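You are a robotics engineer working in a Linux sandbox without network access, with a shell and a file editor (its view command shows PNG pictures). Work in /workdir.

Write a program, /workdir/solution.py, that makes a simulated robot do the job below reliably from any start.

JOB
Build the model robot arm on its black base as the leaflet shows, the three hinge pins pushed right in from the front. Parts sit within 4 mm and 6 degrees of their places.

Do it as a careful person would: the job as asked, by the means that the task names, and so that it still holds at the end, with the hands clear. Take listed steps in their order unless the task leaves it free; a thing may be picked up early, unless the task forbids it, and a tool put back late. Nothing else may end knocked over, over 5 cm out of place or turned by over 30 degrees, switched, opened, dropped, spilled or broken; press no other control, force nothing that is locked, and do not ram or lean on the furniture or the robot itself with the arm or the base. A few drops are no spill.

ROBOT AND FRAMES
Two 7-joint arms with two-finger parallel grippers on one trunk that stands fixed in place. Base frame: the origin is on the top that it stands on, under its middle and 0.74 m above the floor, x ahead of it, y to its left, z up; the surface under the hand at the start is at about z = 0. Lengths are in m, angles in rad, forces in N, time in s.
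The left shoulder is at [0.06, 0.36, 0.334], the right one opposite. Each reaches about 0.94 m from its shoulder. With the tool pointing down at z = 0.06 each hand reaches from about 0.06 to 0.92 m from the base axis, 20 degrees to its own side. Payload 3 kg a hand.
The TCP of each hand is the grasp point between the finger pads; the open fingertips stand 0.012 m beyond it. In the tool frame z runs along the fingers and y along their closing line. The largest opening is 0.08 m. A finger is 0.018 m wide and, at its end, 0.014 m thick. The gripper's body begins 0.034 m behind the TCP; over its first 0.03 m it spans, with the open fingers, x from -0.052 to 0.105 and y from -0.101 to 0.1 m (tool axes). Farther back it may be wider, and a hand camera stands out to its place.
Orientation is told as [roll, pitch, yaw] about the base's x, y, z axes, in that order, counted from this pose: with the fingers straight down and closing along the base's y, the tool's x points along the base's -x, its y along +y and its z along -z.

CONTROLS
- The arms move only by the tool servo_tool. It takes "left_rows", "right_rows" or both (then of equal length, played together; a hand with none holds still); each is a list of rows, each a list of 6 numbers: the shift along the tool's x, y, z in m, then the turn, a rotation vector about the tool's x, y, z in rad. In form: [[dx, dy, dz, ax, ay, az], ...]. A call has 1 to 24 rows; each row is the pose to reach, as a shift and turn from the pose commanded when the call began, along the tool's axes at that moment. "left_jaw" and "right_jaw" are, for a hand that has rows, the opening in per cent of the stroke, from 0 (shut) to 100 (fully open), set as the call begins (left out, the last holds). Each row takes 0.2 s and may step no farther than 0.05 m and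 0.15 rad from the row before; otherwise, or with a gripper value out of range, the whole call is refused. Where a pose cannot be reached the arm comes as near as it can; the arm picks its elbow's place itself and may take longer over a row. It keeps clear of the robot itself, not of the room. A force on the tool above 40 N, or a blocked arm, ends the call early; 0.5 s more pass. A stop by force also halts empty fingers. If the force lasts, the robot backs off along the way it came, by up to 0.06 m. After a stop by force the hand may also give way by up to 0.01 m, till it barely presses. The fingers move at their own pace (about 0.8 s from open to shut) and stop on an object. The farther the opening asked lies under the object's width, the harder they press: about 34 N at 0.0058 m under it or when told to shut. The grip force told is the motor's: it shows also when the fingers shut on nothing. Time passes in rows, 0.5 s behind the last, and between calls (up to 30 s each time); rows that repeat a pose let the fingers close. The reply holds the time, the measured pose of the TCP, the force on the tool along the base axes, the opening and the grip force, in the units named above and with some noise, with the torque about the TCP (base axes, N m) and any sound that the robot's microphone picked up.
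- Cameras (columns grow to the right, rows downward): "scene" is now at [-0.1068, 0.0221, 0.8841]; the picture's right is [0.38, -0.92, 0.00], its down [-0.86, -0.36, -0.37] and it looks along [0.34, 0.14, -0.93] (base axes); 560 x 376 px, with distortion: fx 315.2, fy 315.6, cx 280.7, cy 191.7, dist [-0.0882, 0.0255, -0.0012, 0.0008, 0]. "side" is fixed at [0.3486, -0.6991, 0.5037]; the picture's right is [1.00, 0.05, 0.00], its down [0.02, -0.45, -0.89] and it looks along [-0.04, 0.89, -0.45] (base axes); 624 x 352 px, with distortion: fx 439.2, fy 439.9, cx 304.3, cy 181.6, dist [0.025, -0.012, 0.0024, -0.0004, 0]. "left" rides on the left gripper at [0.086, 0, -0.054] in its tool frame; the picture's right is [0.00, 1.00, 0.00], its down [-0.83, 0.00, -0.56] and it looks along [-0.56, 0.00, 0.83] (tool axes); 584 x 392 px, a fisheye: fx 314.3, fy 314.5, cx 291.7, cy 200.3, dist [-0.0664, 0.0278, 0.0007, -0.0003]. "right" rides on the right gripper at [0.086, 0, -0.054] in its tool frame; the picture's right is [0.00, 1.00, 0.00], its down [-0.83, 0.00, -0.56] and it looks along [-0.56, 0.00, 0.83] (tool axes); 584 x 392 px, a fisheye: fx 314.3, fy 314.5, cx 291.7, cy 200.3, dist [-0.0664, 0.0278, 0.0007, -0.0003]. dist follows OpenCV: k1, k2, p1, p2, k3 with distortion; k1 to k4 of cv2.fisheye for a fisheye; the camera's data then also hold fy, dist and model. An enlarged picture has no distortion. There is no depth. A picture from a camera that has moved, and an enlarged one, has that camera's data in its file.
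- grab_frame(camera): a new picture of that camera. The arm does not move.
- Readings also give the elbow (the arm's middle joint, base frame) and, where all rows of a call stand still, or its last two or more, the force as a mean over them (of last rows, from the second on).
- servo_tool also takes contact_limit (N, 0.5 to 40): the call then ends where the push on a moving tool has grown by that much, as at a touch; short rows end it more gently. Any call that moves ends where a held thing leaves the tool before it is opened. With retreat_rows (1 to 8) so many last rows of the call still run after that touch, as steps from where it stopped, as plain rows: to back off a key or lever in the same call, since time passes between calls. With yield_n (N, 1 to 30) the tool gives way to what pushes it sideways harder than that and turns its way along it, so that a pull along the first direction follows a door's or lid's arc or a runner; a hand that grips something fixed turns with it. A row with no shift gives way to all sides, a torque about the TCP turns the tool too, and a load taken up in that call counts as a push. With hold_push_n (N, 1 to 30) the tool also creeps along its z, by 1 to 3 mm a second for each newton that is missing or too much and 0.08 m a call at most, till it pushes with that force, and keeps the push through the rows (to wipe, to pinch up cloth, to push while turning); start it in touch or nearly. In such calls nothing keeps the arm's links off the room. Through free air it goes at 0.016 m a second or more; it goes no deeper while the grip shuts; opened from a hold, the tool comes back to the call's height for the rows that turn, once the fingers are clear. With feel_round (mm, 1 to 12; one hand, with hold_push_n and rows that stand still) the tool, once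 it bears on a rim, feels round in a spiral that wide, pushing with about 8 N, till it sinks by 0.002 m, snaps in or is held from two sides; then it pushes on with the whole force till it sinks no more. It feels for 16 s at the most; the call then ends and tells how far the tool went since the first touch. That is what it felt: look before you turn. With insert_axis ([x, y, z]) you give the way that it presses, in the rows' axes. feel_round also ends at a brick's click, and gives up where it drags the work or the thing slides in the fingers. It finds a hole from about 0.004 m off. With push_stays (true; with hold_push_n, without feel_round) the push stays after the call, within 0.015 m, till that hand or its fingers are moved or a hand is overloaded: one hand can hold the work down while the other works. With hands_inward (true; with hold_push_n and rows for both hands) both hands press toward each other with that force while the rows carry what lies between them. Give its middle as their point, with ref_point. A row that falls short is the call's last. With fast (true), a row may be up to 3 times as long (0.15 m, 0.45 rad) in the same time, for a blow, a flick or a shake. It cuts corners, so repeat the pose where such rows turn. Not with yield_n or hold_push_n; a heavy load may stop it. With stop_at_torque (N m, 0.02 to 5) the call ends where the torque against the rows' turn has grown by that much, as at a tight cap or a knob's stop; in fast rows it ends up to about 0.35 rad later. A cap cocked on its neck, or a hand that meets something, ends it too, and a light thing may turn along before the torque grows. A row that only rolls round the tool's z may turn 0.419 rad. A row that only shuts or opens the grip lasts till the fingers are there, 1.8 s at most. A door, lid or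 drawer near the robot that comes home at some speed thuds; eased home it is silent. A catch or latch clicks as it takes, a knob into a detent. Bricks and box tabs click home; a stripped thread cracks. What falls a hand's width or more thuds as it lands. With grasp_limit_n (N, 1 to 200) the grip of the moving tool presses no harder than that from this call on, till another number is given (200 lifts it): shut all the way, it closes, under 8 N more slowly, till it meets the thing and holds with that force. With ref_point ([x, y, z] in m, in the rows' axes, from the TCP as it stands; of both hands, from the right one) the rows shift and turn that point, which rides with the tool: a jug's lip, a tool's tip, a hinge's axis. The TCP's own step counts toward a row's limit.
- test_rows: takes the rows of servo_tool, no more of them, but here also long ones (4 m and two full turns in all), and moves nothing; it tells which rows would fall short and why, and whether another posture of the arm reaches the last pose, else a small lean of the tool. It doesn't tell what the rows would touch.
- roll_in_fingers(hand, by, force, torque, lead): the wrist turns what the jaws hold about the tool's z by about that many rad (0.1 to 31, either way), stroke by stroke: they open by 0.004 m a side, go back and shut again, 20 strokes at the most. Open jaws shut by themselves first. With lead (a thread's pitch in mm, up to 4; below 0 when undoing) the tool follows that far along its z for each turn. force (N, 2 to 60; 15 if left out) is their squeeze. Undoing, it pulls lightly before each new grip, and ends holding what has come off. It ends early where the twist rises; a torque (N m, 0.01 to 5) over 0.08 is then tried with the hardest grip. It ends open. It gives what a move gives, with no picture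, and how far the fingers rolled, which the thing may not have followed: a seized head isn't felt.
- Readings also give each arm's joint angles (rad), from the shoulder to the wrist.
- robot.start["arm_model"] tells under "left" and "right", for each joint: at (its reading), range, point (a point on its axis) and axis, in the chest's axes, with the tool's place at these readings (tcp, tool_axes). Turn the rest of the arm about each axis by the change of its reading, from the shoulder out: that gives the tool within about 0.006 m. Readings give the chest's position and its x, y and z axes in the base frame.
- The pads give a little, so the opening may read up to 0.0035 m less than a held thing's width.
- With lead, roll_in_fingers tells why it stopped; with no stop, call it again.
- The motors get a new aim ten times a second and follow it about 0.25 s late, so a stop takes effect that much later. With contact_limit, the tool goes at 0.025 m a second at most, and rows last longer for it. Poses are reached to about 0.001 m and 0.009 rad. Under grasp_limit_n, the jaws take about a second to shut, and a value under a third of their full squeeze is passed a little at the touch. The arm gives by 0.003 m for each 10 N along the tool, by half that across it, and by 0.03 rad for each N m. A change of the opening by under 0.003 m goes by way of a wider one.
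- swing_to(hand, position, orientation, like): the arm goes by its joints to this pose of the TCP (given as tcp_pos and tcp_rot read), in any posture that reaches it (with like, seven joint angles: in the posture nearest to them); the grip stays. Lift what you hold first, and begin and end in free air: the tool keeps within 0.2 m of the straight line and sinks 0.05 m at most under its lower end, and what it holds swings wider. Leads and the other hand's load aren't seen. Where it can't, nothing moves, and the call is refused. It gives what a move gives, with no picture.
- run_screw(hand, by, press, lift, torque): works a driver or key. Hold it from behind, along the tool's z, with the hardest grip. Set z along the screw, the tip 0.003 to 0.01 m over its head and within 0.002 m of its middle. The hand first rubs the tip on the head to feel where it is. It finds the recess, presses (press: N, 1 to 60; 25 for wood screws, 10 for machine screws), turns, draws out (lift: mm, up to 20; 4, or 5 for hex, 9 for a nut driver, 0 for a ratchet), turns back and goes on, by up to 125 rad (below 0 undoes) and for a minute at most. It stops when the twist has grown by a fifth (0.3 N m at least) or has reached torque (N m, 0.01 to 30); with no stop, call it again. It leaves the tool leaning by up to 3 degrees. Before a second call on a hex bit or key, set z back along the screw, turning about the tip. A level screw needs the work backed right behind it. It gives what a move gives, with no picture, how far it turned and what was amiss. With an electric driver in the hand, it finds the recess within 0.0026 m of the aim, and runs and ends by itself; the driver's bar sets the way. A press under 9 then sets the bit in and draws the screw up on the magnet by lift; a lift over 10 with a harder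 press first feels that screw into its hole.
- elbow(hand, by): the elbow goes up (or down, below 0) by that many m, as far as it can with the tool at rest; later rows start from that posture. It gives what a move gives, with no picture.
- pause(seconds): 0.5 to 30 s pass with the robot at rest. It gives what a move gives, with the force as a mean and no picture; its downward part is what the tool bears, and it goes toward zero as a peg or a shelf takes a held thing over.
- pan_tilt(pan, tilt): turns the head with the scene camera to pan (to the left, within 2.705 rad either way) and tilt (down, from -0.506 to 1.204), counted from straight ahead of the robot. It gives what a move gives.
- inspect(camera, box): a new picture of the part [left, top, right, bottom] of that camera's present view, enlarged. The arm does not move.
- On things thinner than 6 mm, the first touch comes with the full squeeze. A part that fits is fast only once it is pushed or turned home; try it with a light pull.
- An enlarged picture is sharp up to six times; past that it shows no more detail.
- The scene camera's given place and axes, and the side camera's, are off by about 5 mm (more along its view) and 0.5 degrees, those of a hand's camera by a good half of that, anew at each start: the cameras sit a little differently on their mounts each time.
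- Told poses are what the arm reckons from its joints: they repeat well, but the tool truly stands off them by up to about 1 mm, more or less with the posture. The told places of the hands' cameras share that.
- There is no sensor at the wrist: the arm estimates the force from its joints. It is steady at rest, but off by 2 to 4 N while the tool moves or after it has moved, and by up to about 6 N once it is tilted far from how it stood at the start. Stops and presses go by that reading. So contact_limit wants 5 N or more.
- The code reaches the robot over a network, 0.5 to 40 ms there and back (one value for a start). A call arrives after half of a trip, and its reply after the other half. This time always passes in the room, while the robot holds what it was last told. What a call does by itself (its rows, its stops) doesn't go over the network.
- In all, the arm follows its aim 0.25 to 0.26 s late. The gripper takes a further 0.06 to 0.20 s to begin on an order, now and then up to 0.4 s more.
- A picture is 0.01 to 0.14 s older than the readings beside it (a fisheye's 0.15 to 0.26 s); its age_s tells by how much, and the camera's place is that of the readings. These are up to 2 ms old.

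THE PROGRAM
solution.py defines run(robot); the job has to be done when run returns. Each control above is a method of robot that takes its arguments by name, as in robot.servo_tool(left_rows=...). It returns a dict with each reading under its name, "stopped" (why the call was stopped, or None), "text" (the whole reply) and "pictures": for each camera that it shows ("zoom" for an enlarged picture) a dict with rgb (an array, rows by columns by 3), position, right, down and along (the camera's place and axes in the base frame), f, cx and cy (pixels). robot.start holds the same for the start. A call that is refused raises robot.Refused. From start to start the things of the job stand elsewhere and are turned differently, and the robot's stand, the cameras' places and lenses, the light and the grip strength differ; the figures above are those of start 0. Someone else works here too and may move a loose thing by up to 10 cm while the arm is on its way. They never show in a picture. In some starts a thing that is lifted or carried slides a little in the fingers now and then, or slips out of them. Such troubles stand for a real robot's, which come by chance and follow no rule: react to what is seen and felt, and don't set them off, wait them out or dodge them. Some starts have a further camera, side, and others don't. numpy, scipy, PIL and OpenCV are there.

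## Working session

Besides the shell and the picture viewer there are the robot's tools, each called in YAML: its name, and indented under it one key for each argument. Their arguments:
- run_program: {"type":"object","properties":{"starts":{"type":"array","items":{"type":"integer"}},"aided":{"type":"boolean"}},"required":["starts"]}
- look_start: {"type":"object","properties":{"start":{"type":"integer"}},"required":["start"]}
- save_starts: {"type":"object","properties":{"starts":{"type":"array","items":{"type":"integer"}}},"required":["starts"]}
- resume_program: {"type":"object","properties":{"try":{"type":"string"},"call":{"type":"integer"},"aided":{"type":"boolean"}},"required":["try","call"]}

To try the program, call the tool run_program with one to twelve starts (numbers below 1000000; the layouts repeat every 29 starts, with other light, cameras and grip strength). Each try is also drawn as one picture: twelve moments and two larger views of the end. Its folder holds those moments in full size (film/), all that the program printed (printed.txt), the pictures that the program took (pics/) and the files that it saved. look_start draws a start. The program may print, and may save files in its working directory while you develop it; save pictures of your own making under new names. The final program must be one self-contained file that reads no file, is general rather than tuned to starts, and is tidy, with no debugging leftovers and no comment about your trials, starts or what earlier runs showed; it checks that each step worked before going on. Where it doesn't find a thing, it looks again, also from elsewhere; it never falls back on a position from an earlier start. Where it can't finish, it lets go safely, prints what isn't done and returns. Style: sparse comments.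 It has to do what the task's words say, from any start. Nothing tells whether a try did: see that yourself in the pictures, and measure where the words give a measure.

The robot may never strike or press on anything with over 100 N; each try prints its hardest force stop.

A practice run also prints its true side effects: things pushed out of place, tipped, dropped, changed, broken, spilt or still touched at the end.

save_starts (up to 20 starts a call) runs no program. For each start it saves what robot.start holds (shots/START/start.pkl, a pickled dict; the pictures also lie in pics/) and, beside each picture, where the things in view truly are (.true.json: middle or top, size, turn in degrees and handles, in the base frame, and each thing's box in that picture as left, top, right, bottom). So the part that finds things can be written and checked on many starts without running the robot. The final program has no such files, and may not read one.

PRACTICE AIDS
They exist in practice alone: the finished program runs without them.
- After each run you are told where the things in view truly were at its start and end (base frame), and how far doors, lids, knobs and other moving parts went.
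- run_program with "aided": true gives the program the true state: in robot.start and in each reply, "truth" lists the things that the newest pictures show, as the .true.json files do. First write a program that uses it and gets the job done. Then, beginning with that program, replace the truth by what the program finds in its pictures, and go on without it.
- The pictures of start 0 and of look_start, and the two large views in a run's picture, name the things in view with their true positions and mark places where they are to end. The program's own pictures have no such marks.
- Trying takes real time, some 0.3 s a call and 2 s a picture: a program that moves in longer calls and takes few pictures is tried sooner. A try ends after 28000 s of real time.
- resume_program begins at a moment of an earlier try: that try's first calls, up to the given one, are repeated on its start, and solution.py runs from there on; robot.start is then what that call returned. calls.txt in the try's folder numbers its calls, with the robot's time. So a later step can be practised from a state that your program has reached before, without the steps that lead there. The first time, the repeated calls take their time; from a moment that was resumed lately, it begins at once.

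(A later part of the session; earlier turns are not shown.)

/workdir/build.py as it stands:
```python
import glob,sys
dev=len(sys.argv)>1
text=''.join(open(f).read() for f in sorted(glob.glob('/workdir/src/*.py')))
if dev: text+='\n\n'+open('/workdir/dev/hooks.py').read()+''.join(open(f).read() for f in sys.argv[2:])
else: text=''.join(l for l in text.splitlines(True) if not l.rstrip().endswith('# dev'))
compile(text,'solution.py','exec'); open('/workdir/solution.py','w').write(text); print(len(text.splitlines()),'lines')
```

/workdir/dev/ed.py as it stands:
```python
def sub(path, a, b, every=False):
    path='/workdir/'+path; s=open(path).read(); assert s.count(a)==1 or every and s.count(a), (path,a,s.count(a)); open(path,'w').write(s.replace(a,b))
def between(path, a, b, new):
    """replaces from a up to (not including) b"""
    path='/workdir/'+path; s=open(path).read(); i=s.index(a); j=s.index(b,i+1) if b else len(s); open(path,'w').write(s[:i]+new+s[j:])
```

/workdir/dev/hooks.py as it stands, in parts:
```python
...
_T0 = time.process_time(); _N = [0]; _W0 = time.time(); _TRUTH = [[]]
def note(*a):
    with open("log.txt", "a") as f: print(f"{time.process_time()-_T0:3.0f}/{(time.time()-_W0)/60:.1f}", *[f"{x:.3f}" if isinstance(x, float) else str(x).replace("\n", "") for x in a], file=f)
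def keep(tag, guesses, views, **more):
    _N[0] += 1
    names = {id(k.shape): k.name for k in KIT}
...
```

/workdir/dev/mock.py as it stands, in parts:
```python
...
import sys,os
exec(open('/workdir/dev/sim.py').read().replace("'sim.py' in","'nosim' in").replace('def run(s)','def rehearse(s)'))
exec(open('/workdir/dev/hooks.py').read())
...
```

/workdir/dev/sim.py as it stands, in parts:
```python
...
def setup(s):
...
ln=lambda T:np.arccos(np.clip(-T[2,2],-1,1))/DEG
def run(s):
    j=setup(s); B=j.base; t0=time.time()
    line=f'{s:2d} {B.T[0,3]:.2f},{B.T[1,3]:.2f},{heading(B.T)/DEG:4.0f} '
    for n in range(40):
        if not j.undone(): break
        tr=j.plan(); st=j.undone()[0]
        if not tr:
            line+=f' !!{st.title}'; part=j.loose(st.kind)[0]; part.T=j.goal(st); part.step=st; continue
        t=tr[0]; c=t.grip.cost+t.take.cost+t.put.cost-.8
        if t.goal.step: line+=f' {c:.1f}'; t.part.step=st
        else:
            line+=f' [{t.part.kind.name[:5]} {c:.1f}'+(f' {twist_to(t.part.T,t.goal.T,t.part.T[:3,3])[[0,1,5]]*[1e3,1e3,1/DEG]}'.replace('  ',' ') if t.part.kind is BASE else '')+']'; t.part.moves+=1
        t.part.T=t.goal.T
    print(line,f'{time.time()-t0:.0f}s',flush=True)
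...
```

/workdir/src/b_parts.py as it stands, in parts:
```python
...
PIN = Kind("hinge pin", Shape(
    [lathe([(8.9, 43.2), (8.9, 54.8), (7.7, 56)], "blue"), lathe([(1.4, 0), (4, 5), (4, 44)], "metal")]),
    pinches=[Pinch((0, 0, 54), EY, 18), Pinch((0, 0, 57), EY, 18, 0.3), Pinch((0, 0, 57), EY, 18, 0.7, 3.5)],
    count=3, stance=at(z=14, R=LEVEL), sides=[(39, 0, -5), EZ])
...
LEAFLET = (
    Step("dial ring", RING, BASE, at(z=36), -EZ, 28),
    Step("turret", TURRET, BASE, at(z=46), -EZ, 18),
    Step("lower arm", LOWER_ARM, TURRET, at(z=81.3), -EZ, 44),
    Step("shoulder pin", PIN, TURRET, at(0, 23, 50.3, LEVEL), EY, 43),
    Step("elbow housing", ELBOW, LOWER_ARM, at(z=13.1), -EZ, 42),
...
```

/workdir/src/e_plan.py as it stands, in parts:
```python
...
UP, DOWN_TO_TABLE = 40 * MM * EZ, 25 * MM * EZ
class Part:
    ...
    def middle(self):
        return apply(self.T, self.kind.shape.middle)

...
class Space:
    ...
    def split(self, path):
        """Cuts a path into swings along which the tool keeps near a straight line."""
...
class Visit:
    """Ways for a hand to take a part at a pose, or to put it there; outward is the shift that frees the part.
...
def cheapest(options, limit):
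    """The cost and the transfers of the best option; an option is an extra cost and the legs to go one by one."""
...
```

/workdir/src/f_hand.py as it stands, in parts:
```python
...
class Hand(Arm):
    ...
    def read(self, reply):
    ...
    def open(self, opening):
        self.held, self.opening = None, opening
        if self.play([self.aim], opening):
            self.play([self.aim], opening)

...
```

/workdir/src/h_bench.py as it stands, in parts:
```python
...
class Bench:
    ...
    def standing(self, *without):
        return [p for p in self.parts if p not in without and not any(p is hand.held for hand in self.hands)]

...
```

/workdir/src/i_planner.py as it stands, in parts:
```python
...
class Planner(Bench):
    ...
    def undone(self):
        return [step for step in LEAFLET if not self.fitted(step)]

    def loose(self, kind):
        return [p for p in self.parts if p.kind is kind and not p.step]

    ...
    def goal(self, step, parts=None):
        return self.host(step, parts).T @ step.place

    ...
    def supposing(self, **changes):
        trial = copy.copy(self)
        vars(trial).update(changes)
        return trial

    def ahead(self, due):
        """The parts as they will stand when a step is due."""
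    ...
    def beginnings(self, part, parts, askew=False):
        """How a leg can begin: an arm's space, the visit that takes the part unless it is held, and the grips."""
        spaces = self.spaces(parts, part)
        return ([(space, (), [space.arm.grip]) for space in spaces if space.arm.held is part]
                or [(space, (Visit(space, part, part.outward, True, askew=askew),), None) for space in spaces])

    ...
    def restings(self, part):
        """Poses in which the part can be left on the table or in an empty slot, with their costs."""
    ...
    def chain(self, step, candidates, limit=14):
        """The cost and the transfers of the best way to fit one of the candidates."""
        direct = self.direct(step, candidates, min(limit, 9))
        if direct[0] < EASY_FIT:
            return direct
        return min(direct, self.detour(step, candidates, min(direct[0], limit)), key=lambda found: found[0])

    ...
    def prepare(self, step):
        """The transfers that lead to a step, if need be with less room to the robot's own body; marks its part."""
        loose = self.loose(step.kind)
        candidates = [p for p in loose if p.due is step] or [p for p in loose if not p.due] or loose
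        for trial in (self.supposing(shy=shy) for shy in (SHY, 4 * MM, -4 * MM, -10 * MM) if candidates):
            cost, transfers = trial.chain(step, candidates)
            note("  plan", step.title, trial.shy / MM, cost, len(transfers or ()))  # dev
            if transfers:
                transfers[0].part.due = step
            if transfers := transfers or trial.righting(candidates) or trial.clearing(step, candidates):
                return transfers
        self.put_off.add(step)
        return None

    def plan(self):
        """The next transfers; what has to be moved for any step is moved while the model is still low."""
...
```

```bash
cd /workdir; export OMP_NUM_THREADS=1 OPENBLAS_NUM_THREADS=1; cat > /tmp/e.py <<'E'
exec(open('/workdir/dev/ed.py').read())
sub('src/i_planner.py','''                transfers[0].part.due = step
''','''                transfers[0].part.due = step
            elif step is not self.undone()[0] and trial.supposing(parts=self.ahead(step)).chain(step, candidates)[1]:
                break
''')
sub('dev/sim.py',"        t=tr[0]; c=","        line+=''.join(f' <shy{x:.0f}>' for x in SH[-1:] if x<12); SH.clear()\n        t=tr[0]; c=")
sub('dev/sim.py',"def run(s):","SH=[]\ndef note(*a):\n    if a[0]=='  plan': SH.append(a[2])\ndef run(s):")
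E
python /tmp/e.py; python build.py dev; ls dev/map*.pkl | tr '\n' ' '; (python dev/sim.py 22 0 1 2 3 4 5 6 7 8 9 10 11 12 > /tmp/s1.txt & python dev/sim.py 13 15 16 17 18 19 20 21 23 24 25 26 27 28 > /tmp/s2.txt; wait); cat /tmp/s1.txt /tmp/s2.txt
```

```text
2636 lines
dev/map0.pkl dev/map1.pkl dev/map10.pkl dev/map13.pkl dev/map14.pkl dev/map17.pkl dev/map2.pkl dev/map22.pkl dev/map3.pkl dev/map4.pkl dev/map6.pkl dev/map7.pkl dev/map8.pkl dev/map9.pkl 22 0.31,-0.04, -80  [hinge 0.9] [hinge 1.7] 0.6 0.8 3.1 1.4 3.0 [hinge 0.0] 0.9 1.2 -0.7 -0.6 0.8 0.4 1.0 -0.2 -0.1 67s
 0 0.29,0.17,-122  0.7 1.1 3.0 2.9 0.5 3.4 1.3 0.2 0.2 -0.1 -0.1 1.3 -0.2 -0.3 30s
 1 0.32,-0.01,-173  0.1 0.1 1.9 1.4 -0.1 2.3 2.0 -0.4 0.5 -0.3 1.2 1.8 0.0 -0.2 21s
 2 0.38,0.20, -10  0.5 0.0 1.1 1.2 1.2 2.1 1.5 -0.3 -0.3 0.8 2.0 0.6 -0.2 -0.4 11s
 3 0.28,0.09, -96  0.2 -0.4 0.6 1.4 1.1 2.0 1.1 -0.5 -0.6 0.4 -0.3 [hinge 2.0] 1.5 -0.2 -0.4 39s
 4 0.29,0.13, -87  3.5 -0.0 1.5 1.3 0.7 1.2 1.9 -0.6 -0.1 0.3 0.5 1.3 -0.1 -0.4 21s
 5 0.36,0.21, -19  1.5 1.0 3.1 1.9 -0.1 2.1 1.8 -0.7 0.9 0.7 1.1 1.3 0.1 -0.4 18s
 6 0.39,0.20, 180  [base -0.2 [ 0. -0. -55.]] 0.7 0.1 1.2 1.8 3.5 2.2 1.4 -0.3 -0.5 -0.3 -0.4 0.6 -0.1 -0.3 35s
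 7 0.32,0.07, -79  -0.1 0.5 1.9 1.4 -0.3 1.4 1.1 -0.6 -0.6 0.1 -0.3 1.0 -0.0 -0.4 9s
 8 0.33,0.18, -80  [forea 1.4] 0.8 0.5 1.5 1.3 -0.6 2.2 1.0 0.4 -0.5 -0.2 1.1 0.7 0.4 -0.4 13s
 9 0.34,0.09, -54  [wrist 4.3] 0.7 0.6 0.4 2.2 4.3 2.0 1.2 -0.5 -0.7 -0.4 -0.6 1.4 -0.2 -0.4 31s
10 0.33,0.03, 177  [base -0.4 [ 0.  0. -28.]] [axis  0.6] [wrist 0.7] 0.4 -0.6 0.9 1.5 -0.7 1.0 1.9 0.1 0.4 0.5 -0.5 1.1 1.2 -0.2 32s
11 0.33,0.08, -81  1.6 -0.6 0.5 1.2 -0.1 1.1 0.9 -0.5 <shy4> 1.5 -0.2 -0.3 0.6 -0.2 -0.4 35s
12 0.31,0.09,   0  [lower 0.6] [forea 3.3] 0.3 0.3 0.8 1.1 -0.7 2.2 2.5 -0.4 -0.6 0.8 -0.4 1.1 0.1 -0.4 18s
13 0.26,0.04,-115  2.8 -0.3 1.7 1.6 0.8 2.0 0.8 -0.5 0.3 1.7 -0.4 2.0 0.9 -0.4 29s
15 0.35,0.24,-166  [wrist 0.8] 1.5 -0.1 1.9 1.5 -0.0 1.6 2.3 0.3 0.3 1.6 -0.3 3.2 -0.2 -0.3 23s
16 0.33,0.21,-123  [base -0.7 [ 0. -0. -28.]] 0.2 -0.3 1.0 2.6 0.5 3.6 2.7 -0.5 -0.4 1.9 -0.1 2.2 0.9 -0.3 59s
17 0.29,0.40, -91  [base 0.2 [45. 0. 28.]] [forea 2.4] 1.1 0.6 2.2 1.3 -0.1 1.2 2.6 1.0 0.6 -0.3 0.3 0.6 -0.2 -0.3 261s
18 0.36,0.23, -69  0.2 1.3 0.6 1.4 -0.2 1.3 1.1 -0.4 0.2 -0.3 -0.4 0.6 -0.2 -0.4 9s
19 0.32,0.12, -80  0.6 -0.7 1.3 1.7 -0.7 2.1 1.1 -0.3 0.1 -0.4 0.4 1.2 -0.2 -0.4 6s
20 0.30,0.11, -79  [wrist 1.6] 0.5 0.0 0.7 1.2 -0.5 1.2 0.9 -0.6 -0.1 -0.5 -0.4 0.8 0.4 -0.4 11s
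21 0.33,0.14,  16  0.6 -0.2 0.6 1.2 -0.0 2.1 1.9 -0.4 -0.6 -0.4 1.5 1.1 -0.2 -0.4 10s
23 0.25,0.07, 117  [forea 1.7] [wrist 0.0] 0.4 -0.7 0.5 3.4 0.4 1.9 2.4 0.4 -0.2 -0.2 1.0 0.9 0.2 -0.2 22s
24 0.32,0.02,  92  [turre 1.1] [forea 0.7] 0.3 -0.7 0.4 1.3 0.1 1.0 1.3 -0.6 -0.7 0.7 2.1 3.1 0.3 -0.2 19s
25 0.33,0.17, 130  0.3 0.1 0.5 2.8 3.1 2.1 1.7 -0.2 0.2 0.4 3.1 1.5 0.2 -0.3 22s
26 0.33,0.12,-100  [elbow 3.2] [wrist 1.4] 0.5 0.1 0.5 1.2 -0.5 1.2 0.9 -0.3 -0.1 1.0 -0.5 0.7 -0.2 -0.4 25s
27 0.36,0.18,  89  0.5 0.2 1.9 1.2 -0.2 2.3 1.7 0.1 -0.7 0.7 0.6 1.2 0.1 -0.1 12s
28 0.32,0.10, -90  [forea 2.3] 0.7 0.2 2.1 1.7 0.5 2.1 1.2 -0.4 0.4 0.2 -0.1 0.8 1.0 -0.4 15s
```

```bash
cd /workdir; export OMP_NUM_THREADS=1 OPENBLAS_NUM_THREADS=1; cat > /tmp/t22.py <<'E'
exec(open('/workdir/dev/sim.py').read().split('if __name__')[0])
def note(*a): print(*a)
j=setup(22); j.well_sited=j.base
tr=j.plan()
print([(t.part.middle,t.goal.middle) for t in tr],[(p.middle,p.due and p.due.title) for p in j.loose(PIN)])
st=LEAFLET[11]; c=[p for p in j.loose(PIN) if p.middle[1]<-.28]; t=j.supposing(parts=j.ahead(st))
print([p.kind.name for p in t.parts if not p.step],t.chain(st,c)[0], len(t.restings(c[0])))
for cost,r in t.restings(c[0])[:4]: print(r.middle, r.T[:3,2], [cheapest([(0,[take+(Visit(space,r,DOWN_TO_TABLE,False,g),)])],20)[0] for space,take,g in t.beginnings(c[0],t.standing(),True)])
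E
python /tmp/t22.py
```

```text
  plan dial ring 12.0 0.6279340666335727 1
  plan turret 12.0 0.75834037621566 1
  plan lower arm 12.0 3.1259180964761732 1
  plan shoulder pin 12.0 1.3923562367249631 1
  plan elbow housing 12.0 2.9625036443028856 1
  plan elbow pin 12.0 3.614899596518985 1
  plan base motor 12.0 1.2385257269915309 1
  plan shelf motor 12.0 -0.6741524898355155 1
  plan top motor 12.0 -0.6257105941373912 1
  plan forearm 12.0 0.7740670712484334 1
  plan wrist housing 12.0 0.3910376422072385 1
  plan wrist pin 12.0 inf 0
[(array([ 0.274, -0.252,  0.013]), array([0.48 , 0.4  , 0.007]))] [(array([ 0.274, -0.252,  0.013]), 'elbow pin'), (array([ 0.299, -0.208,  0.013]), 'shoulder pin'), (array([ 0.25 , -0.295,  0.013]), None)]
['base', 'parts rack', 'pin rest', 'tool flange', 'stylus', 'hinge pin'] inf 56
[ 0.297 -0.207  0.013] [-0.87   0.493 -0.011] [inf, inf]
[ 0.28  -0.255  0.013] [ 0.87  -0.493  0.011] [inf, inf]
[ 0.272 -0.251  0.013] [-0.87   0.493 -0.011] [np.float64(2.723130563864106), inf]
[ 0.305 -0.211  0.013] [ 0.87  -0.493  0.011] [inf, inf]
```

run_program:
  starts: [14,22,6,17,9,12,26,24]
  aided: true

```text
start 14: the program ran to its end; ended at 1373 s after 962 calls; force stops 0; side effects: none; picture: runs/030_start14/film.png
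truly, at the start (base frame, m): model base middle [0.316, 0.244, 0.032], turned 51.0 degrees; dial ring middle [0.182, 0.373, 0.005], turned 170.0 degrees; turret middle [0.077, 0.499, 0.035], turned 45.0 degrees; lower arm middle [0.305, 0.385, 0.01], turned -71.0 degrees; elbow housing middle [0.368, 0.52, 0.045], turned -122.0 degrees; forearm middle [0.124, 0.235, 0.016], turned 49.0 degrees; wrist housing middle [0.182, -0.167, 0.018], turned -26.0 degrees; hinge pin middle [0.271, 0.002, 0.014], turned -87.0 degrees; hinge pin middle [0.273, -0.049, 0.014], turned -87.0 degrees; hinge pin middle [0.275, -0.098, 0.014], turned -87.0 degrees; axis motor middle [0.194, 0.037, 0.02], turned 158.0 degrees; axis motor middle [0.276, 0.089, 0.02], turned -1.0 degrees; axis motor middle [0.264, -0.199, 0.02], turned 19.0 degrees; tool flange middle [0.166, -0.087, 0.018], turned 15.0 degrees; stylus middle [0.346, -0.14, 0.046], turned -108.0 degrees; leaflet middle [0.57, 0.239, 0.133], turned -92.0 degrees
truly, at the end (base frame, m): model base middle [0.316, 0.244, 0.032], turned 51.0 degrees; dial ring middle [0.32, 0.248, 0.041], turned 141.0 degrees; turret middle [0.319, 0.249, 0.081], turned 51.0 degrees; lower arm middle [0.32, 0.249, 0.127], turned -128.0 degrees; elbow housing middle [0.306, 0.231, 0.186], turned 52.0 degrees; forearm middle [0.35, 0.287, 0.198], turned 52.0 degrees; wrist housing middle [0.384, 0.332, 0.195], turned 52.0 degrees; hinge pin middle [0.324, 0.246, 0.158], turned 51.0 degrees; hinge pin middle [0.376, 0.313, 0.196], turned 52.0 degrees; hinge pin middle [0.323, 0.245, 0.095], turned 51.0 degrees; axis motor middle [0.286, 0.208, 0.028], turned 28.0 degrees; axis motor middle [0.321, 0.251, 0.24], turned -7.0 degrees; axis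 motor middle [0.288, 0.209, 0.208], turned -141.0 degrees; tool flange middle [0.395, 0.346, 0.206], turned 118.0 degrees; stylus middle [0.395, 0.346, 0.199], turned -5.0 degrees
Trying again: the right arm cannot follow its path
Trying again: the right arm cannot follow its path
Trying again: the dial ring is not where it should be

start 22: the program ran to its end; ended at 1043 s after 766 calls; force stops 0; side effects: none; picture: runs/030_start22/film.png
truly, at the start (base frame, m): model base middle [0.304, -0.029, 0.032], turned -80.0 degrees; dial ring middle [0.35, 0.186, 0.005], turned -55.0 degrees; turret middle [0.173, 0.073, 0.035], turned 148.0 degrees; lower arm middle [0.444, 0.149, 0.01], turned -102.0 degrees; elbow housing middle [0.462, 0.23, 0.02], turned -81.0 degrees; forearm middle [0.13, -0.051, 0.016], turned -4.0 degrees; wrist housing middle [0.303, -0.38, 0.018], turned -107.0 degrees; hinge pin middle [0.298, -0.206, 0.014], turned -120.0 degrees; hinge pin middle [0.272, -0.25, 0.014], turned -120.0 degrees; hinge pin middle [0.248, -0.293, 0.014], turned -120.0 degrees; axis motor middle [0.475, -0.204, 0.02], turned -40.0 degrees; axis motor middle [0.529, -0.36, 0.02], turned 12.0 degrees; axis motor middle [0.397, 0.045, 0.02], turned -104.0 degrees; tool flange middle [0.149, -0.163, 0.018], turned 118.0 degrees; stylus middle [0.417, -0.428, 0.046], turned -90.0 degrees; leaflet middle [0.621, -0.06, 0.133], turned -87.0 degrees
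truly, at the end (base frame, m): model base middle [0.304, -0.029, 0.032], turned -80.0 degrees; dial ring middle [0.305, -0.035, 0.041], turned -79.0 degrees; turret middle [0.305, -0.035, 0.081], turned 101.0 degrees; lower arm middle [0.305, -0.036, 0.127], turned 101.0 degrees; elbow housing middle [0.301, -0.014, 0.186], turned -79.0 degrees; forearm middle [0.315, -0.083, 0.198], turned -78.0 degrees; wrist housing middle [0.327, -0.139, 0.194], turned -78.0 degrees; hinge pin middle [0.299, -0.036, 0.096], turned -79.0 degrees; hinge pin middle [0.3, -0.037, 0.158], turned -79.0 degrees; hinge pin middle [0.318, -0.121, 0.195], turned -78.0 degrees; axis motor middle [0.306, -0.039, 0.24], turned -34.0 degrees; axis motor middle [0.295, 0.014, 0.208], turned 85.0 degrees; axis motor middle [0.296, 0.017, 0.028], turned -99.0 degrees; tool flange middle [0.331, -0.157, 0.205], turned 117.0 degrees; stylus middle [0.331, -0.156, 0.198], turned -122.0 degrees

start 6: the program ran to its end; ended at 1094 s after 783 calls; force stops 0; side effects: none; picture: runs/030_start6/film.png
truly, at the start (base frame, m): model base middle [0.392, 0.197, 0.032], turned -180.0 degrees; dial ring middle [0.323, 0.459, 0.005], turned 6.0 degrees; turret middle [0.169, 0.249, 0.035], turned -15.0 degrees; lower arm middle [0.393, 0.316, 0.01], turned -59.0 degrees; elbow housing middle [0.183, 0.436, 0.045], turned 105.0 degrees; forearm middle [0.177, 0.087, 0.016], turned 3.0 degrees; wrist housing middle [0.241, 0.014, 0.018], turned -12.0 degrees; hinge pin middle [0.335, -0.016, 0.014], turned -90.0 degrees; hinge pin middle [0.335, -0.067, 0.014], turned -90.0 degrees; hinge pin middle [0.335, -0.116, 0.014], turned -90.0 degrees; axis motor middle [0.37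, -0.263, 0.02], turned -57.0 degrees; axis motor middle [0.551, -0.053, 0.02], turned -66.0 degrees; axis motor middle [0.255, -0.179, 0.02], turned -171.0 degrees; tool flange middle [0.28, 0.163, 0.018], turned 2.0 degrees; stylus middle [0.415, -0.189, 0.046], turned -90.0 degrees; leaflet middle [0.628, 0.215, 0.133], turned -84.0 degrees
truly, at the end (base frame, m): model base middle [0.389, 0.193, 0.032], turned 125.0 degrees; dial ring middle [0.386, 0.197, 0.041], turned -55.0 degrees; turret middle [0.386, 0.198, 0.081], turned -55.0 degrees; lower arm middle [0.386, 0.198, 0.127], turned -55.0 degrees; elbow housing middle [0.398, 0.18, 0.186], turned 125.0 degrees; forearm middle [0.357, 0.237, 0.198], turned 126.0 degrees; wrist housing middle [0.324, 0.283, 0.195], turned 126.0 degrees; hinge pin middle [0.389, 0.201, 0.158], turned 125.0 degrees; hinge pin middle [0.34, 0.27, 0.196], turned 126.0 degrees; hinge pin middle [0.39, 0.201, 0.095], turned 125.0 degrees; axis motor middle [0.384, 0.2, 0.24], turned -111.0 degrees; axis motor middle [0.416, 0.155, 0.028], turned -52.0 degrees; axis motor middle [0.415, 0.156, 0.208], turned -176.0 degrees; tool flange middle [0.313, 0.298, 0.205], turned 73.0 degrees; stylus middle [0.313, 0.298, 0.199], turned -66.0 degrees

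start 17: the program ran to its end; ended at 1280 s after 800 calls; force stops 11, the hardest at 40 N; side effects: none; picture: runs/030_start17/film.png
truly, at the start (base frame, m): model base middle [0.294, 0.408, 0.032], turned -91.0 degrees; dial ring middle [0.243, 0.609, 0.005], turned 85.0 degrees; turret middle [0.163, 0.51, 0.035], turned -173.0 degrees; lower arm middle [0.378, 0.591, 0.01], turned -100.0 degrees; elbow housing middle [0.324, 0.758, 0.045], turned -157.0 degrees; forearm middle [0.009, 0.185, 0.016], turned 118.0 degrees; wrist housing middle [0.219, -0.024, 0.018], turned -14.0 degrees; hinge pin middle [0.34, 0.21, 0.014], turned -97.0 degrees; hinge pin middle [0.333, 0.159, 0.014], turned -97.0 degrees; hinge pin middle [0.327, 0.11, 0.014], turned -97.0 degrees; axis motor middle [0.396, 0.498, 0.02], turned 22.0 degrees; axis motor middle [0.219, 0.275, 0.02], turned -27.0 degrees; axis motor middle [0.151, 0.252, 0.02], turned 87.0 degrees; tool flange middle [0.154, 0.2, 0.018], turned 103.0 degrees; stylus middle [0.421, 0.005, 0.046], turned -86.0 degrees; leaflet middle [0.569, 0.43, 0.133], turned -86.0 degrees
truly, at the end (base frame, m): model base middle [0.308, 0.341, 0.032], turned -89.0 degrees; dial ring middle [0.243, 0.609, 0.005], turned 85.0 degrees; turret middle [0.163, 0.51, 0.035], turned -173.0 degrees; lower arm middle [0.378, 0.591, 0.01], turned -100.0 degrees; elbow housing middle [0.324, 0.758, 0.045], turned -157.0 degrees; forearm middle [0.009, 0.185, 0.016], turned 118.0 degrees; wrist housing middle [0.219, -0.024, 0.018], turned -14.0 degrees; hinge pin middle [0.34, 0.21, 0.014], turned -97.0 degrees; hinge pin middle [0.333, 0.159, 0.014], turned -97.0 degrees; hinge pin middle [0.327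, 0.11, 0.014], turned -97.0 degrees; axis motor middle [0.396, 0.498, 0.02], turned 22.0 degrees; axis motor middle [0.219, 0.275, 0.02], turned -27.0 degrees; axis motor middle [0.151, 0.252, 0.02], turned 87.0 degrees; tool flange middle [0.154, 0.2, 0.018], turned 103.0 degrees; stylus middle [0.421, 0.005, 0.046], turned -86.0 degrees
asured one
Trying again: the left hand did not get through: stopped in row 8 (left hand): the force on the tool passed its limit at 40 N (the readings are from after the stop); the commanded pose is now the measured one
Trying again: the right hand did not get through: stopped in row 5 (right hand): the force on the tool passed its limit at 40 N (the readings are from after the stop); the commanded pose is now the measured one
Trying again: the right hand did not get through: stopped in row 6 (right hand): the force on the tool passed its limit at 40 N (the readings are from after the stop); the commanded pose is now the measured one
Trying again: the right hand did not get through: stopped in row 9 (right hand): the held thing left the tool; the commanded pose is now the measured one
Trying again: the left hand did not get through: stopped in row 9 (left hand): the held thing left the tool; the commanded pose is now the measured one
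Trying again: the left hand did not get through: stopped in row 6 (left hand): the force on the tool passed its limit at 40 N (the readings are from after the stop); the commanded pose is now the measured one
Trying again: the left arm was stopped: stopped (left hand): the force on the tool passed its limit at 40 N (the readings are from after the stop); the commanded pose is now the measured one
Trying again: the right hand did not get through: stopped in row 8 (right hand): the force on the tool passed its limit at 40 N (the readings are from after the stop); the commanded pose is now the measured one
Trying again: the right hand did not get through: stopped in row 8 (right hand): the held thing left the tool; the commanded pose is now the measured one
Trying again: the right hand did not get through: stopped in row 8 (right hand): the held thing left the tool; the commanded pose is now the measured one
Trying again: the right arm was stopped: stopped (right hand): the held thing left the tool; the commanded pose is now the measured one
Trying again: the left hand did not get through: stopped in row 6 (left hand): the force on the tool passed its limit at 40 N (the readings are from after the stop); the commanded pose is now the measured one
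Not done: dial ring
Not done: turret
Not done: lower arm
Not done: shoulder pin
Not done: elbow housing
Not done: elbow pin
Not done: base motor
Not done: shelf motor
Not done: top motor
Not done: forearm
Not done: wrist housing
Not done: wrist pin
Not done: tool flange
Not done: stylus

start 9: the program ran to its end; ended at 1115 s after 825 calls; force stops 0; side effects: none; picture: runs/030_start9/film.png
truly, at the start (base frame, m): model base middle [0.341, 0.09, 0.032], turned -54.0 degrees; dial ring middle [0.2, 0.12, 0.005], turned -75.0 degrees; turret middle [0.221, 0.443, 0.035], turned 91.0 degrees; lower arm middle [0.292, 0.273, 0.01], turned -90.0 degrees; elbow housing middle [0.172, 0.29, 0.045], turned 80.0 degrees; forearm middle [0.48, -0.365, 0.016], turned -5.0 degrees; wrist housing middle [0.025, -0.153, 0.018], turned -73.0 degrees; hinge pin middle [0.324, -0.103, 0.014], turned -88.0 degrees; hinge pin middle [0.326, -0.153, 0.014], turned -88.0 degrees; hinge pin middle [0.327, -0.203, 0.014], turned -88.0 degrees; axis motor middle [0.256, -0.2, 0.02], turned -4.0 degrees; axis motor middle [0.161, -0.068, 0.02], turned -114.0 degrees; axis motor middle [0.474, -0.146, 0.02], turned -175.0 degrees; tool flange middle [0.273, -0.027, 0.018], turned 173.0 degrees; stylus middle [0.394, -0.27, 0.046], turned -89.0 degrees; leaflet middle [0.596, 0.151, 0.133], turned -100.0 degrees
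truly, at the end (base frame, m): model base middle [0.341, 0.09, 0.032], turned -54.0 degrees; dial ring middle [0.345, 0.085, 0.041], turned 126.0 degrees; turret middle [0.345, 0.085, 0.081], turned 126.0 degrees; lower arm middle [0.345, 0.085, 0.127], turned 126.0 degrees; elbow housing middle [0.332, 0.103, 0.186], turned -54.0 degrees; forearm middle [0.375, 0.046, 0.198], turned -53.0 degrees; wrist housing middle [0.409, 0.0, 0.194], turned -53.0 degrees; hinge pin middle [0.393, 0.013, 0.195], turned -53.0 degrees; hinge pin middle [0.341, 0.082, 0.096], turned -53.0 degrees; hinge pin middle [0.341, 0.082, 0.158], turned 125.0 degrees; axis motor middle [0.347, 0.083, 0.24], turned 100.0 degrees; axis motor middle [0.314, 0.127, 0.028], turned 21.0 degrees; axis motor middle [0.315, 0.126, 0.208], turned -99.0 degrees; tool flange middle [0.42, -0.014, 0.205], turned -117.0 degrees; stylus middle [0.42, -0.014, 0.198], turned -106.0 degrees
Trying again: the lower arm is not where it should be
Trying again: the left hand did not get through: stopped in row 8 (left hand): the held thing left the tool; the commanded pose is now the measured one

start 12: the program ran to its end; ended at 1260 s after 961 calls; force stops 0; side effects: none; picture: runs/030_start12/film.png
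truly, at the start (base frame, m): model base middle [0.3, 0.085, 0.032], turned 0.0 degrees; dial ring middle [0.136, 0.056, 0.005], turned 128.0 degrees; turret middle [0.207, 0.299, 0.035], turned 71.0 degrees; lower arm middle [0.367, 0.223, 0.01], turned -92.0 degrees; elbow housing middle [0.371, 0.321, 0.045], turned 161.0 degrees; forearm middle [0.443, 0.085, 0.016], turned -84.0 degrees; wrist housing middle [0.204, -0.078, 0.018], turned -122.0 degrees; hinge pin middle [0.32, -0.088, 0.014], turned -111.0 degrees; hinge pin middle [0.301, -0.135, 0.014], turned -111.0 degrees; hinge pin middle [0.284, -0.181, 0.014], turned -111.0 degrees; axis motor middle [0.497, -0.299, 0.02], turned 150.0 degrees; axis motor middle [0.517, -0.137, 0.02], turned 48.0 degrees; axis motor middle [0.455, -0.022, 0.02], turned 166.0 degrees; tool flange middle [0.317, -0.018, 0.018], turned -29.0 degrees; stylus middle [0.405, -0.297, 0.046], turned -90.0 degrees; leaflet middle [0.641, 0.119, 0.133], turned -93.0 degrees
truly, at the end (base frame, m): model base middle [0.3, 0.085, 0.032], turned 0.0 degrees; dial ring middle [0.306, 0.085, 0.041], turned 91.0 degrees; turret middle [0.306, 0.085, 0.081], turned 0.0 degrees; lower arm middle [0.306, 0.085, 0.127], turned -180.0 degrees; elbow housing middle [0.284, 0.085, 0.186], turned 0.0 degrees; forearm middle [0.355, 0.086, 0.198], turned 1.0 degrees; wrist housing middle [0.412, 0.087, 0.194], turned 1.0 degrees; hinge pin middle [0.392, 0.081, 0.195], turned 1.0 degrees; hinge pin middle [0.307, 0.08, 0.158], turned 0.0 degrees; hinge pin middle [0.306, 0.08, 0.096], turned 0.0 degrees; axis motor middle [0.254, 0.085, 0.028], turned -67.0 degrees; axis motor middle [0.255, 0.085, 0.208], turned 28.0 degrees; axis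 motor middle [0.309, 0.086, 0.241], turned 161.0 degrees; tool flange middle [0.431, 0.088, 0.205], turned 48.0 degrees; stylus middle [0.431, 0.088, 0.198], turned -65.0 degrees
Trying again: the turret does not go in

start 26: the program ran to its end; ended at 1275 s after 969 calls; force stops 0; side effects: none; picture: runs/030_start26/film.png
truly, at the start (base frame, m): model base middle [0.328, 0.13, 0.032], turned -100.0 degrees; dial ring middle [0.313, -0.019, 0.005], turned -106.0 degrees; turret middle [0.121, 0.148, 0.035], turned -161.0 degrees; lower arm middle [0.383, 0.282, 0.01], turned -82.0 degrees; elbow housing middle [0.211, 0.412, 0.045], turned 124.0 degrees; forearm middle [0.165, -0.031, 0.016], turned -112.0 degrees; wrist housing middle [0.189, -0.215, 0.018], turned 133.0 degrees; hinge pin middle [0.315, -0.131, 0.014], turned -75.0 degrees; hinge pin middle [0.328, -0.18, 0.014], turned -75.0 degrees; hinge pin middle [0.341, -0.228, 0.014], turned -75.0 degrees; axis motor middle [0.598, -0.31, 0.02], turned -159.0 degrees; axis motor middle [0.059, -0.143, 0.02], turned -27.0 degrees; axis motor middle [0.453, 0.182, 0.02], turned -109.0 degrees; tool flange middle [0.426, 0.011, 0.018], turned 1.0 degrees; stylus middle [0.415, -0.318, 0.046], turned -92.0 degrees; leaflet middle [0.634, 0.121, 0.133], turned -88.0 degrees
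truly, at the end (base frame, m): model base middle [0.328, 0.13, 0.032], turned -100.0 degrees; dial ring middle [0.327, 0.124, 0.041], turned -100.0 degrees; turret middle [0.327, 0.124, 0.081], turned 80.0 degrees; lower arm middle [0.327, 0.124, 0.127], turned -99.0 degrees; elbow housing middle [0.331, 0.145, 0.186], turned -100.0 degrees; forearm middle [0.32, 0.076, 0.198], turned -99.0 degrees; wrist housing middle [0.311, 0.02, 0.195], turned -99.0 degrees; hinge pin middle [0.309, 0.04, 0.196], turned -99.0 degrees; hinge pin middle [0.322, 0.125, 0.096], turned -99.0 degrees; hinge pin middle [0.322, 0.124, 0.158], turned -100.0 degrees; axis motor middle [0.336, 0.175, 0.028], turned 128.0 degrees; axis motor middle [0.336, 0.174, 0.207], turned 3.0 degrees; axis motor middle [0.328, 0.121, 0.24], turned 52.0 degrees; tool flange middle [0.308, 0.002, 0.206], turned 45.0 degrees; stylus middle [0.308, 0.002, 0.199], turned -86.0 degrees
Trying again: the left hand did not get through: stopped in row 8 (left hand): the held thing left the tool; the commanded pose is now the measured one

start 24: the program ran to its end; ended at 1296 s after 1016 calls; force stops 0; side effects: none; picture: runs/030_start24/film.png
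truly, at the start (base frame, m): model base middle [0.319, 0.009, 0.032], turned 92.0 degrees; dial ring middle [0.272, 0.251, 0.005], turned -173.0 degrees; turret middle [0.163, 0.276, 0.035], turned 96.0 degrees; lower arm middle [0.379, 0.183, 0.01], turned -95.0 degrees; elbow housing middle [0.394, 0.325, 0.045], turned -164.0 degrees; forearm middle [0.478, -0.209, 0.016], turned 90.0 degrees; wrist housing middle [0.093, -0.057, 0.018], turned -63.0 degrees; hinge pin middle [0.281, -0.142, 0.014], turned -116.0 degrees; hinge pin middle [0.259, -0.188, 0.014], turned -116.0 degrees; hinge pin middle [0.238, -0.232, 0.014], turned -116.0 degrees; axis motor middle [0.202, 0.119, 0.02], turned 116.0 degrees; axis motor middle [0.442, -0.05, 0.02], turned -48.0 degrees; axis motor middle [0.429, 0.065, 0.02], turned -107.0 degrees; tool flange middle [0.285, -0.398, 0.018], turned 46.0 degrees; stylus middle [0.404, -0.368, 0.046], turned -90.0 degrees; leaflet middle [0.642, 0.022, 0.133], turned -83.0 degrees
truly, at the end (base frame, m): model base middle [0.319, 0.009, 0.032], turned 92.0 degrees; dial ring middle [0.319, 0.015, 0.041], turned -88.0 degrees; turret middle [0.318, 0.015, 0.081], turned 92.0 degrees; lower arm middle [0.318, 0.016, 0.127], turned -88.0 degrees; elbow housing middle [0.319, -0.006, 0.186], turned 92.0 degrees; forearm middle [0.315, 0.065, 0.198], turned 93.0 degrees; wrist housing middle [0.312, 0.122, 0.194], turned 93.0 degrees; hinge pin middle [0.323, 0.017, 0.158], turned 92.0 degrees; hinge pin middle [0.323, 0.016, 0.096], turned 93.0 degrees; hinge pin middle [0.319, 0.102, 0.195], turned 93.0 degrees; axis motor middle [0.32, -0.037, 0.028], turned -32.0 degrees; axis motor middle [0.318, 0.018, 0.24], turned -76.0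 degrees; axis motor middle [0.32, -0.035, 0.208], turned -152.0 degrees; tool flange middle [0.311, 0.14, 0.205], turned -112.0 degrees; stylus middle [0.311, 0.14, 0.198], turned 48.0 degrees
Trying again: the turret is not in the grip
Trying again: the turret is not in the grip
Trying again: the turret is not in the grip
Trying again: the turret is not in the grip
Trying again: the turret is not in the grip
Trying again: the turret is not in the grip
```

```bash
cd /workdir; awk 'NR%8==1' /tmp/mon.txt | cut -c1-150; for s in 14 22 6 17 9 12 26 24; do tail -1 runs/030_start$s/log.txt; [ $s != 17 -o 1 ] && cp runs/030_start$s/map.pkl dev/map$s.pkl; done; ls runs/030_start14 runs/030_start14/film | head -40
```

```text
nohup: failed to run command 'setsid': No such file or directory
407/46.5 END rss 502 began 01:09
169/37.1 END rss 460 began 01:08
170/37.8 END rss 459 began 01:09
3811/96.2 END rss 548 began 01:08
167/37.8 END rss 465 began 01:09
224/45.6 END rss 446 began 01:08
180/43.9 END rss 471 began 01:09
190/45.2 END rss 447 began 01:08
runs/030_start14:
calls.pkl
calls.txt
end.pkl
film
film.png
log.txt
looks.pkl
map.pkl
pics
printed.txt
solution.py
survey1.pkl
survey2.pkl
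survey3.pkl
survey4.pkl

runs/030_start14/film:
00_0s.png
01_33s.png
02_86s.png
03_138s.png
04_231s.png
05_356s.png
06_472s.png
07_651s.png
08_894s.png
09_1047s.png
10_1226s.png
11_1373s.png
```

View /workdir/runs/030_start12/film.png

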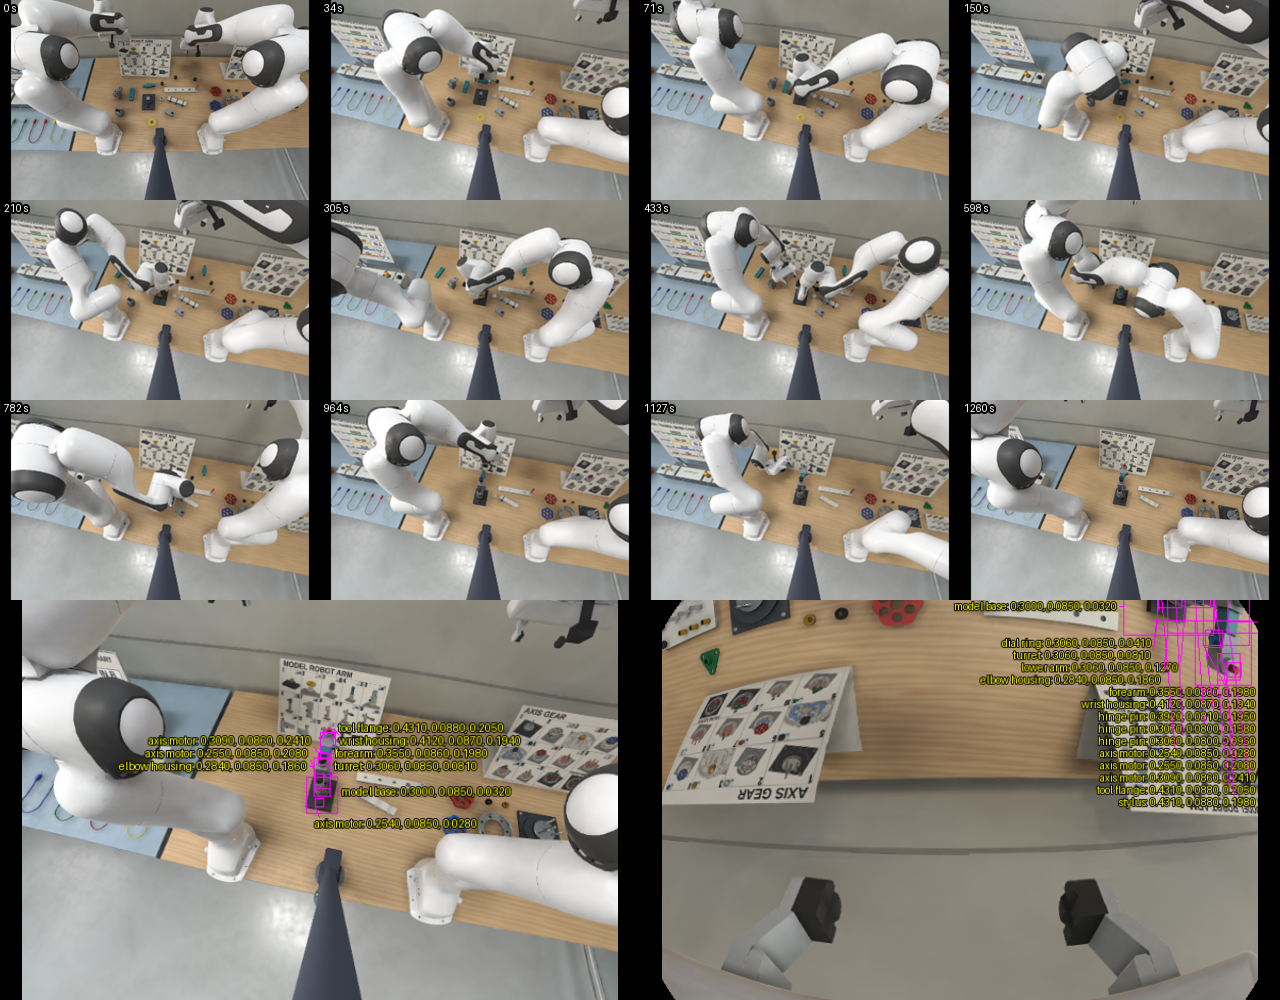

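```bash
cd /workdir; grep -nE "STEP|MISHAP|trouble|site" runs/030_start17/log.txt | sed 's/  */ /g; s/stopped in row/row/; s/the force on the tool passed its limit at 40 N.*/40N/; s/; the commanded.*//' | cut -c1-150 | head -40; n=$(grep -n 'STEP' runs/030_start17/log.txt | head -1 | cut -d: -f1); sed -n "$n,+45p" runs/030_start17/log.txt | grep -v "kept\|still" | sed "s/\[.stops so far[^]]*\]//; s/  */ /g" | cut -c1-200
```

```text
106: 74/6.6 trouble 15.485 wrist pin
107: 98/7.0 site 11.268 -28.000 [0. 0. 0.]
108:118/7.4 site 6.416 28.000 [0. 0. 0.]
109:138/7.8 site 6.255 55.000 [0. 0. 0.]
110:278/10.2 site 6.058 -28.000 [0.04 0. 0. ]
111:338/11.3 site 6.055 -28.000 [ 0.03 -0.03 0. ]
112:345/11.4 site 1.397 28.000 [0.04 0. 0. ]
113:439/13.3 STEP dial ring | base right aside [ 0. 0.18 -0.98] [-0.08 0.16 -0.98] skew 0.000 [0.34 0.41 0.03]
131:439/14.5 MISHAP the right hand did not get through: row 9 (right hand): the held thing left the tool
151:466/15.5 trouble 10.487 forearm
152:499/16.1 site 6.402 28.000 [0. 0. 0.]
153:520/16.5 site 6.256 55.000 [0. 0. 0.]
154:642/18.6 site 6.057 -28.000 [0.04 0. 0. ]
155:701/19.6 site 1.394 28.000 [0.04 0. 0. ]
156:780/21.0 STEP dial ring | base left aside [-0.34 0. -0.94] [-0.3 -0.16 -0.94] skew 0.000 [0.33 0.4 0.03]
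169:781/21.7 MISHAP the left hand did not get through: row 7 (left hand): 40N
189:807/22.5 trouble 10.490 forearm
190:825/22.8 site 7.664 -28.000 [0. 0. 0.]
191:840/23.1 site 5.946 28.000 [0. 0. 0.]
192:1010/26.0 site 1.153 28.000 [0.04 0. 0. ]
193:1082/27.3 STEP dial ring | base right aside [-0. 0.35 -0.94] [-0.16 0.31 -0.94] skew 0.000 [0.34 0.4 0.03]
207:1083/28.0 MISHAP the right hand did not get through: row 8 (right hand): the held thing left the tool
227:1113/28.9 trouble 10.492 forearm
228:1130/29.2 site 7.018 -28.000 [0. 0. 0.]
229:1145/29.5 site 6.347 28.000 [0. 0. 0.]
230:1166/29.8 site 5.993 55.000 [0. 0. 0.]
231:1307/32.3 site 1.373 28.000 [0.04 0. 0. ]
232:1385/33.6 STEP dial ring | base right aside [ 0.17 0. -0.98] [ 0.15 0.09 -0.98] skew 0.000 [0.34 0.39 0.03]
246:1385/34.5 MISHAP the right hand did not get through: row 9 (right hand): the held thing left the tool
266:1411/35.5 trouble 10.493 forearm
267:1428/35.8 site 7.212 -28.000 [0. 0. 0.]
268:1445/36.2 site 6.362 28.000 [0. 0. 0.]
269:1465/36.5 site 5.990 55.000 [0. 0. 0.]
270:1603/38.9 site 1.380 28.000 [0.04 0. 0. ]
271:1695/40.5 STEP dial ring | base left aside [-0.5 -0.01 -0.87] [-0.44 -0.24 -0.87] skew 0.000 [0.33 0.39 0.03]
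285:1696/41.2 MISHAP the left arm was stopped: stopped (left hand): 40N
305:1731/42.2 trouble 10.489 forearm
306:1750/42.5 site 7.071 -28.000 [0. 0. 0.]
307:1770/42.8 site 6.348 28.000 [0. 0. 0.]
308:1795/43.3 site 5.967 55.000 [0. 0. 0.]
439/13.3 STEP dial ring | base right aside [ 0. 0.18 -0.98] [-0.08 0.16 -0.98] skew 0.000 [0.34 0.41 0.03]
439/13.8 play right 1 {'right_jaw': 52.5} err [ 0.04 0.53 -0.12 -1.48 2.11 2.85] F [-0.51 -0.69 1.41] w 0.042 
439/13.9 swing left t 168.200 dq [ 0. 0. -0.01 -0. 0. 0. -0.01] err [ 0.16 0.04 -0.4 -1.41 3.72 -2.43] 
439/13.9 swing left t 169.900 dq [ 0.01 -0. -0.01 0. -0. -0. 0. ] err [-0.57 0.11 0.83 -0.26 -5.76 2.01] 
439/14.0 swing right t 172.200 dq [-0.02 0.01 0.02 -0.01 -0. 0.01 -0. ] err [ 0.82 1.29 0.51 -1.47 7. 4.88] 
439/14.0 swing right t 174.600 dq [-0.04 -0. 0.05 0. -0.01 -0. 0. ] err [-0.27 -1.1 -0.1 3.25 2.63 1.59] 
439/14.1 swing right t 176.600 dq [-0. 0. 0. 0. 0. 0. 0.] err [-0.06 -0.01 -0.34 -0.47 -1.16 -3.2 ] 
439/14.1 swing right t 178.500 dq [-0. 0. -0. 0. -0. -0. -0.] err [ 0.73 -0.97 -0.18 -0.67 1.77 0.86] 
439/14.1 swing right t 180.400 dq [-0.01 -0. 0.02 0.01 -0.02 0. 0.01] err [-0.28 -1.14 0.45 -1.96 0.27 0.16] 
439/14.2 spot 0.941 334 [ 0.51 0.03 -0.06 -3.09 2.79 0.86]
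439/14.2 play right 5 {} err [ 0.41 0.06 -0.1 3.13 -2.55 -0.7 ] F [ 1.1 -0.3 0.9] w 0.042 
439/14.3 spot 0.945 321 [-0.29 -0.01 0. -0.7 -0.1 0.23]
439/14.3 play right 2 {} err [ 0.01 -0.57 -0.51 3.83 -2.44 3.07] F [0.7 0.1 0.6] w 0.042 
439/14.4 play right 13 {'contact_limit': 10} err [ 0.08 -0.32 -0.3 3.84 -2.44 4.07] F [ 0.8 -0.8 0.7] w 0.042 
439/14.4 play right 1 {'right_jaw': 0.0} err [-0.22 -0.32 -0.1 3.83 -2.46 -3.93] F [ 0.23 -0.82 0.45] w 0.024 
439/14.5 play right 9 {} err [-0.01 3.19 13.17 21.78 -5.69 0.5 ] F [-0.4 -0.3 -0.1] w 0.000 stopped in row 9 (right hand): the held thing left the tool; the commanded pose is now the measured one 
439/14.5 MISHAP the right hand did not get through: stopped in row 9 (right hand): the held thing left the tool; the commanded pose is now the measured one
439/14.5 play left 1 {'left_jaw': 100.0} err [-0.66 -0.19 -0.07 2.75 -3.77 2.01] F [ 1.38 -0.22 0.6 ] w 0.080 
439/14.6 play right 1 {'right_jaw': 52.5} err [ 0.2 -0.6 -1.3 -2. 0.03 -0. ] F [ 0.45 -0.4 0.63] w 0.043 
440/14.6 swing left t 198.400 dq [ 0. -0. -0. 0. 0. 0. 0.] err [-0.86 -0.1 -0.16 -2. -0.41 -0. ] 
440/14.6 swing right t 200.300 dq [-0.01 -0.01 0. 0.01 0. -0.01 0. ] err [ 0.02 -0.9 0.19 8.01 0.66 -1.43] 
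440/14.7 swing right t 202.400 dq [ 0. 0. 0. -0. 0. -0. 0.] err [-0.16 0.1 0.34 0. -2.41 0. ] 
442/15.0 found base scene 0 0.880 [0.29 0.4 0.03] -90.387
442/15.0 survey 2 1 lacking []
466/15.5 trouble 10.487 forearm
499/16.1 site 6.402 28.000 [0. 0. 0.]
520/16.5 site 6.256 55.000 [0. 0. 0.]
642/18.6 site 6.057 -28.000 [0.04 0. 0. ]
701/19.6 site 1.394 28.000 [0.04 0. 0. ]
780/21.0 STEP dial ring | base left aside [-0.34 0. -0.94] [-0.3 -0.16 -0.94] skew 0.000 [0.33 0.4 0.03]
780/21.4 play left 1 {'left_jaw': 52.5} err [-0.86 0. -0.26 -2. -0.41 -2. ] F [ 1.64 -0.98 0.88] w 0.042 
780/21.4 swing left t 237.800 dq [-0.01 -0.02 0. 0. 0.01 0.01 -0.02] err [-1.24 0.04 -0.22 -4.29 -2.57 -0.38] 
```

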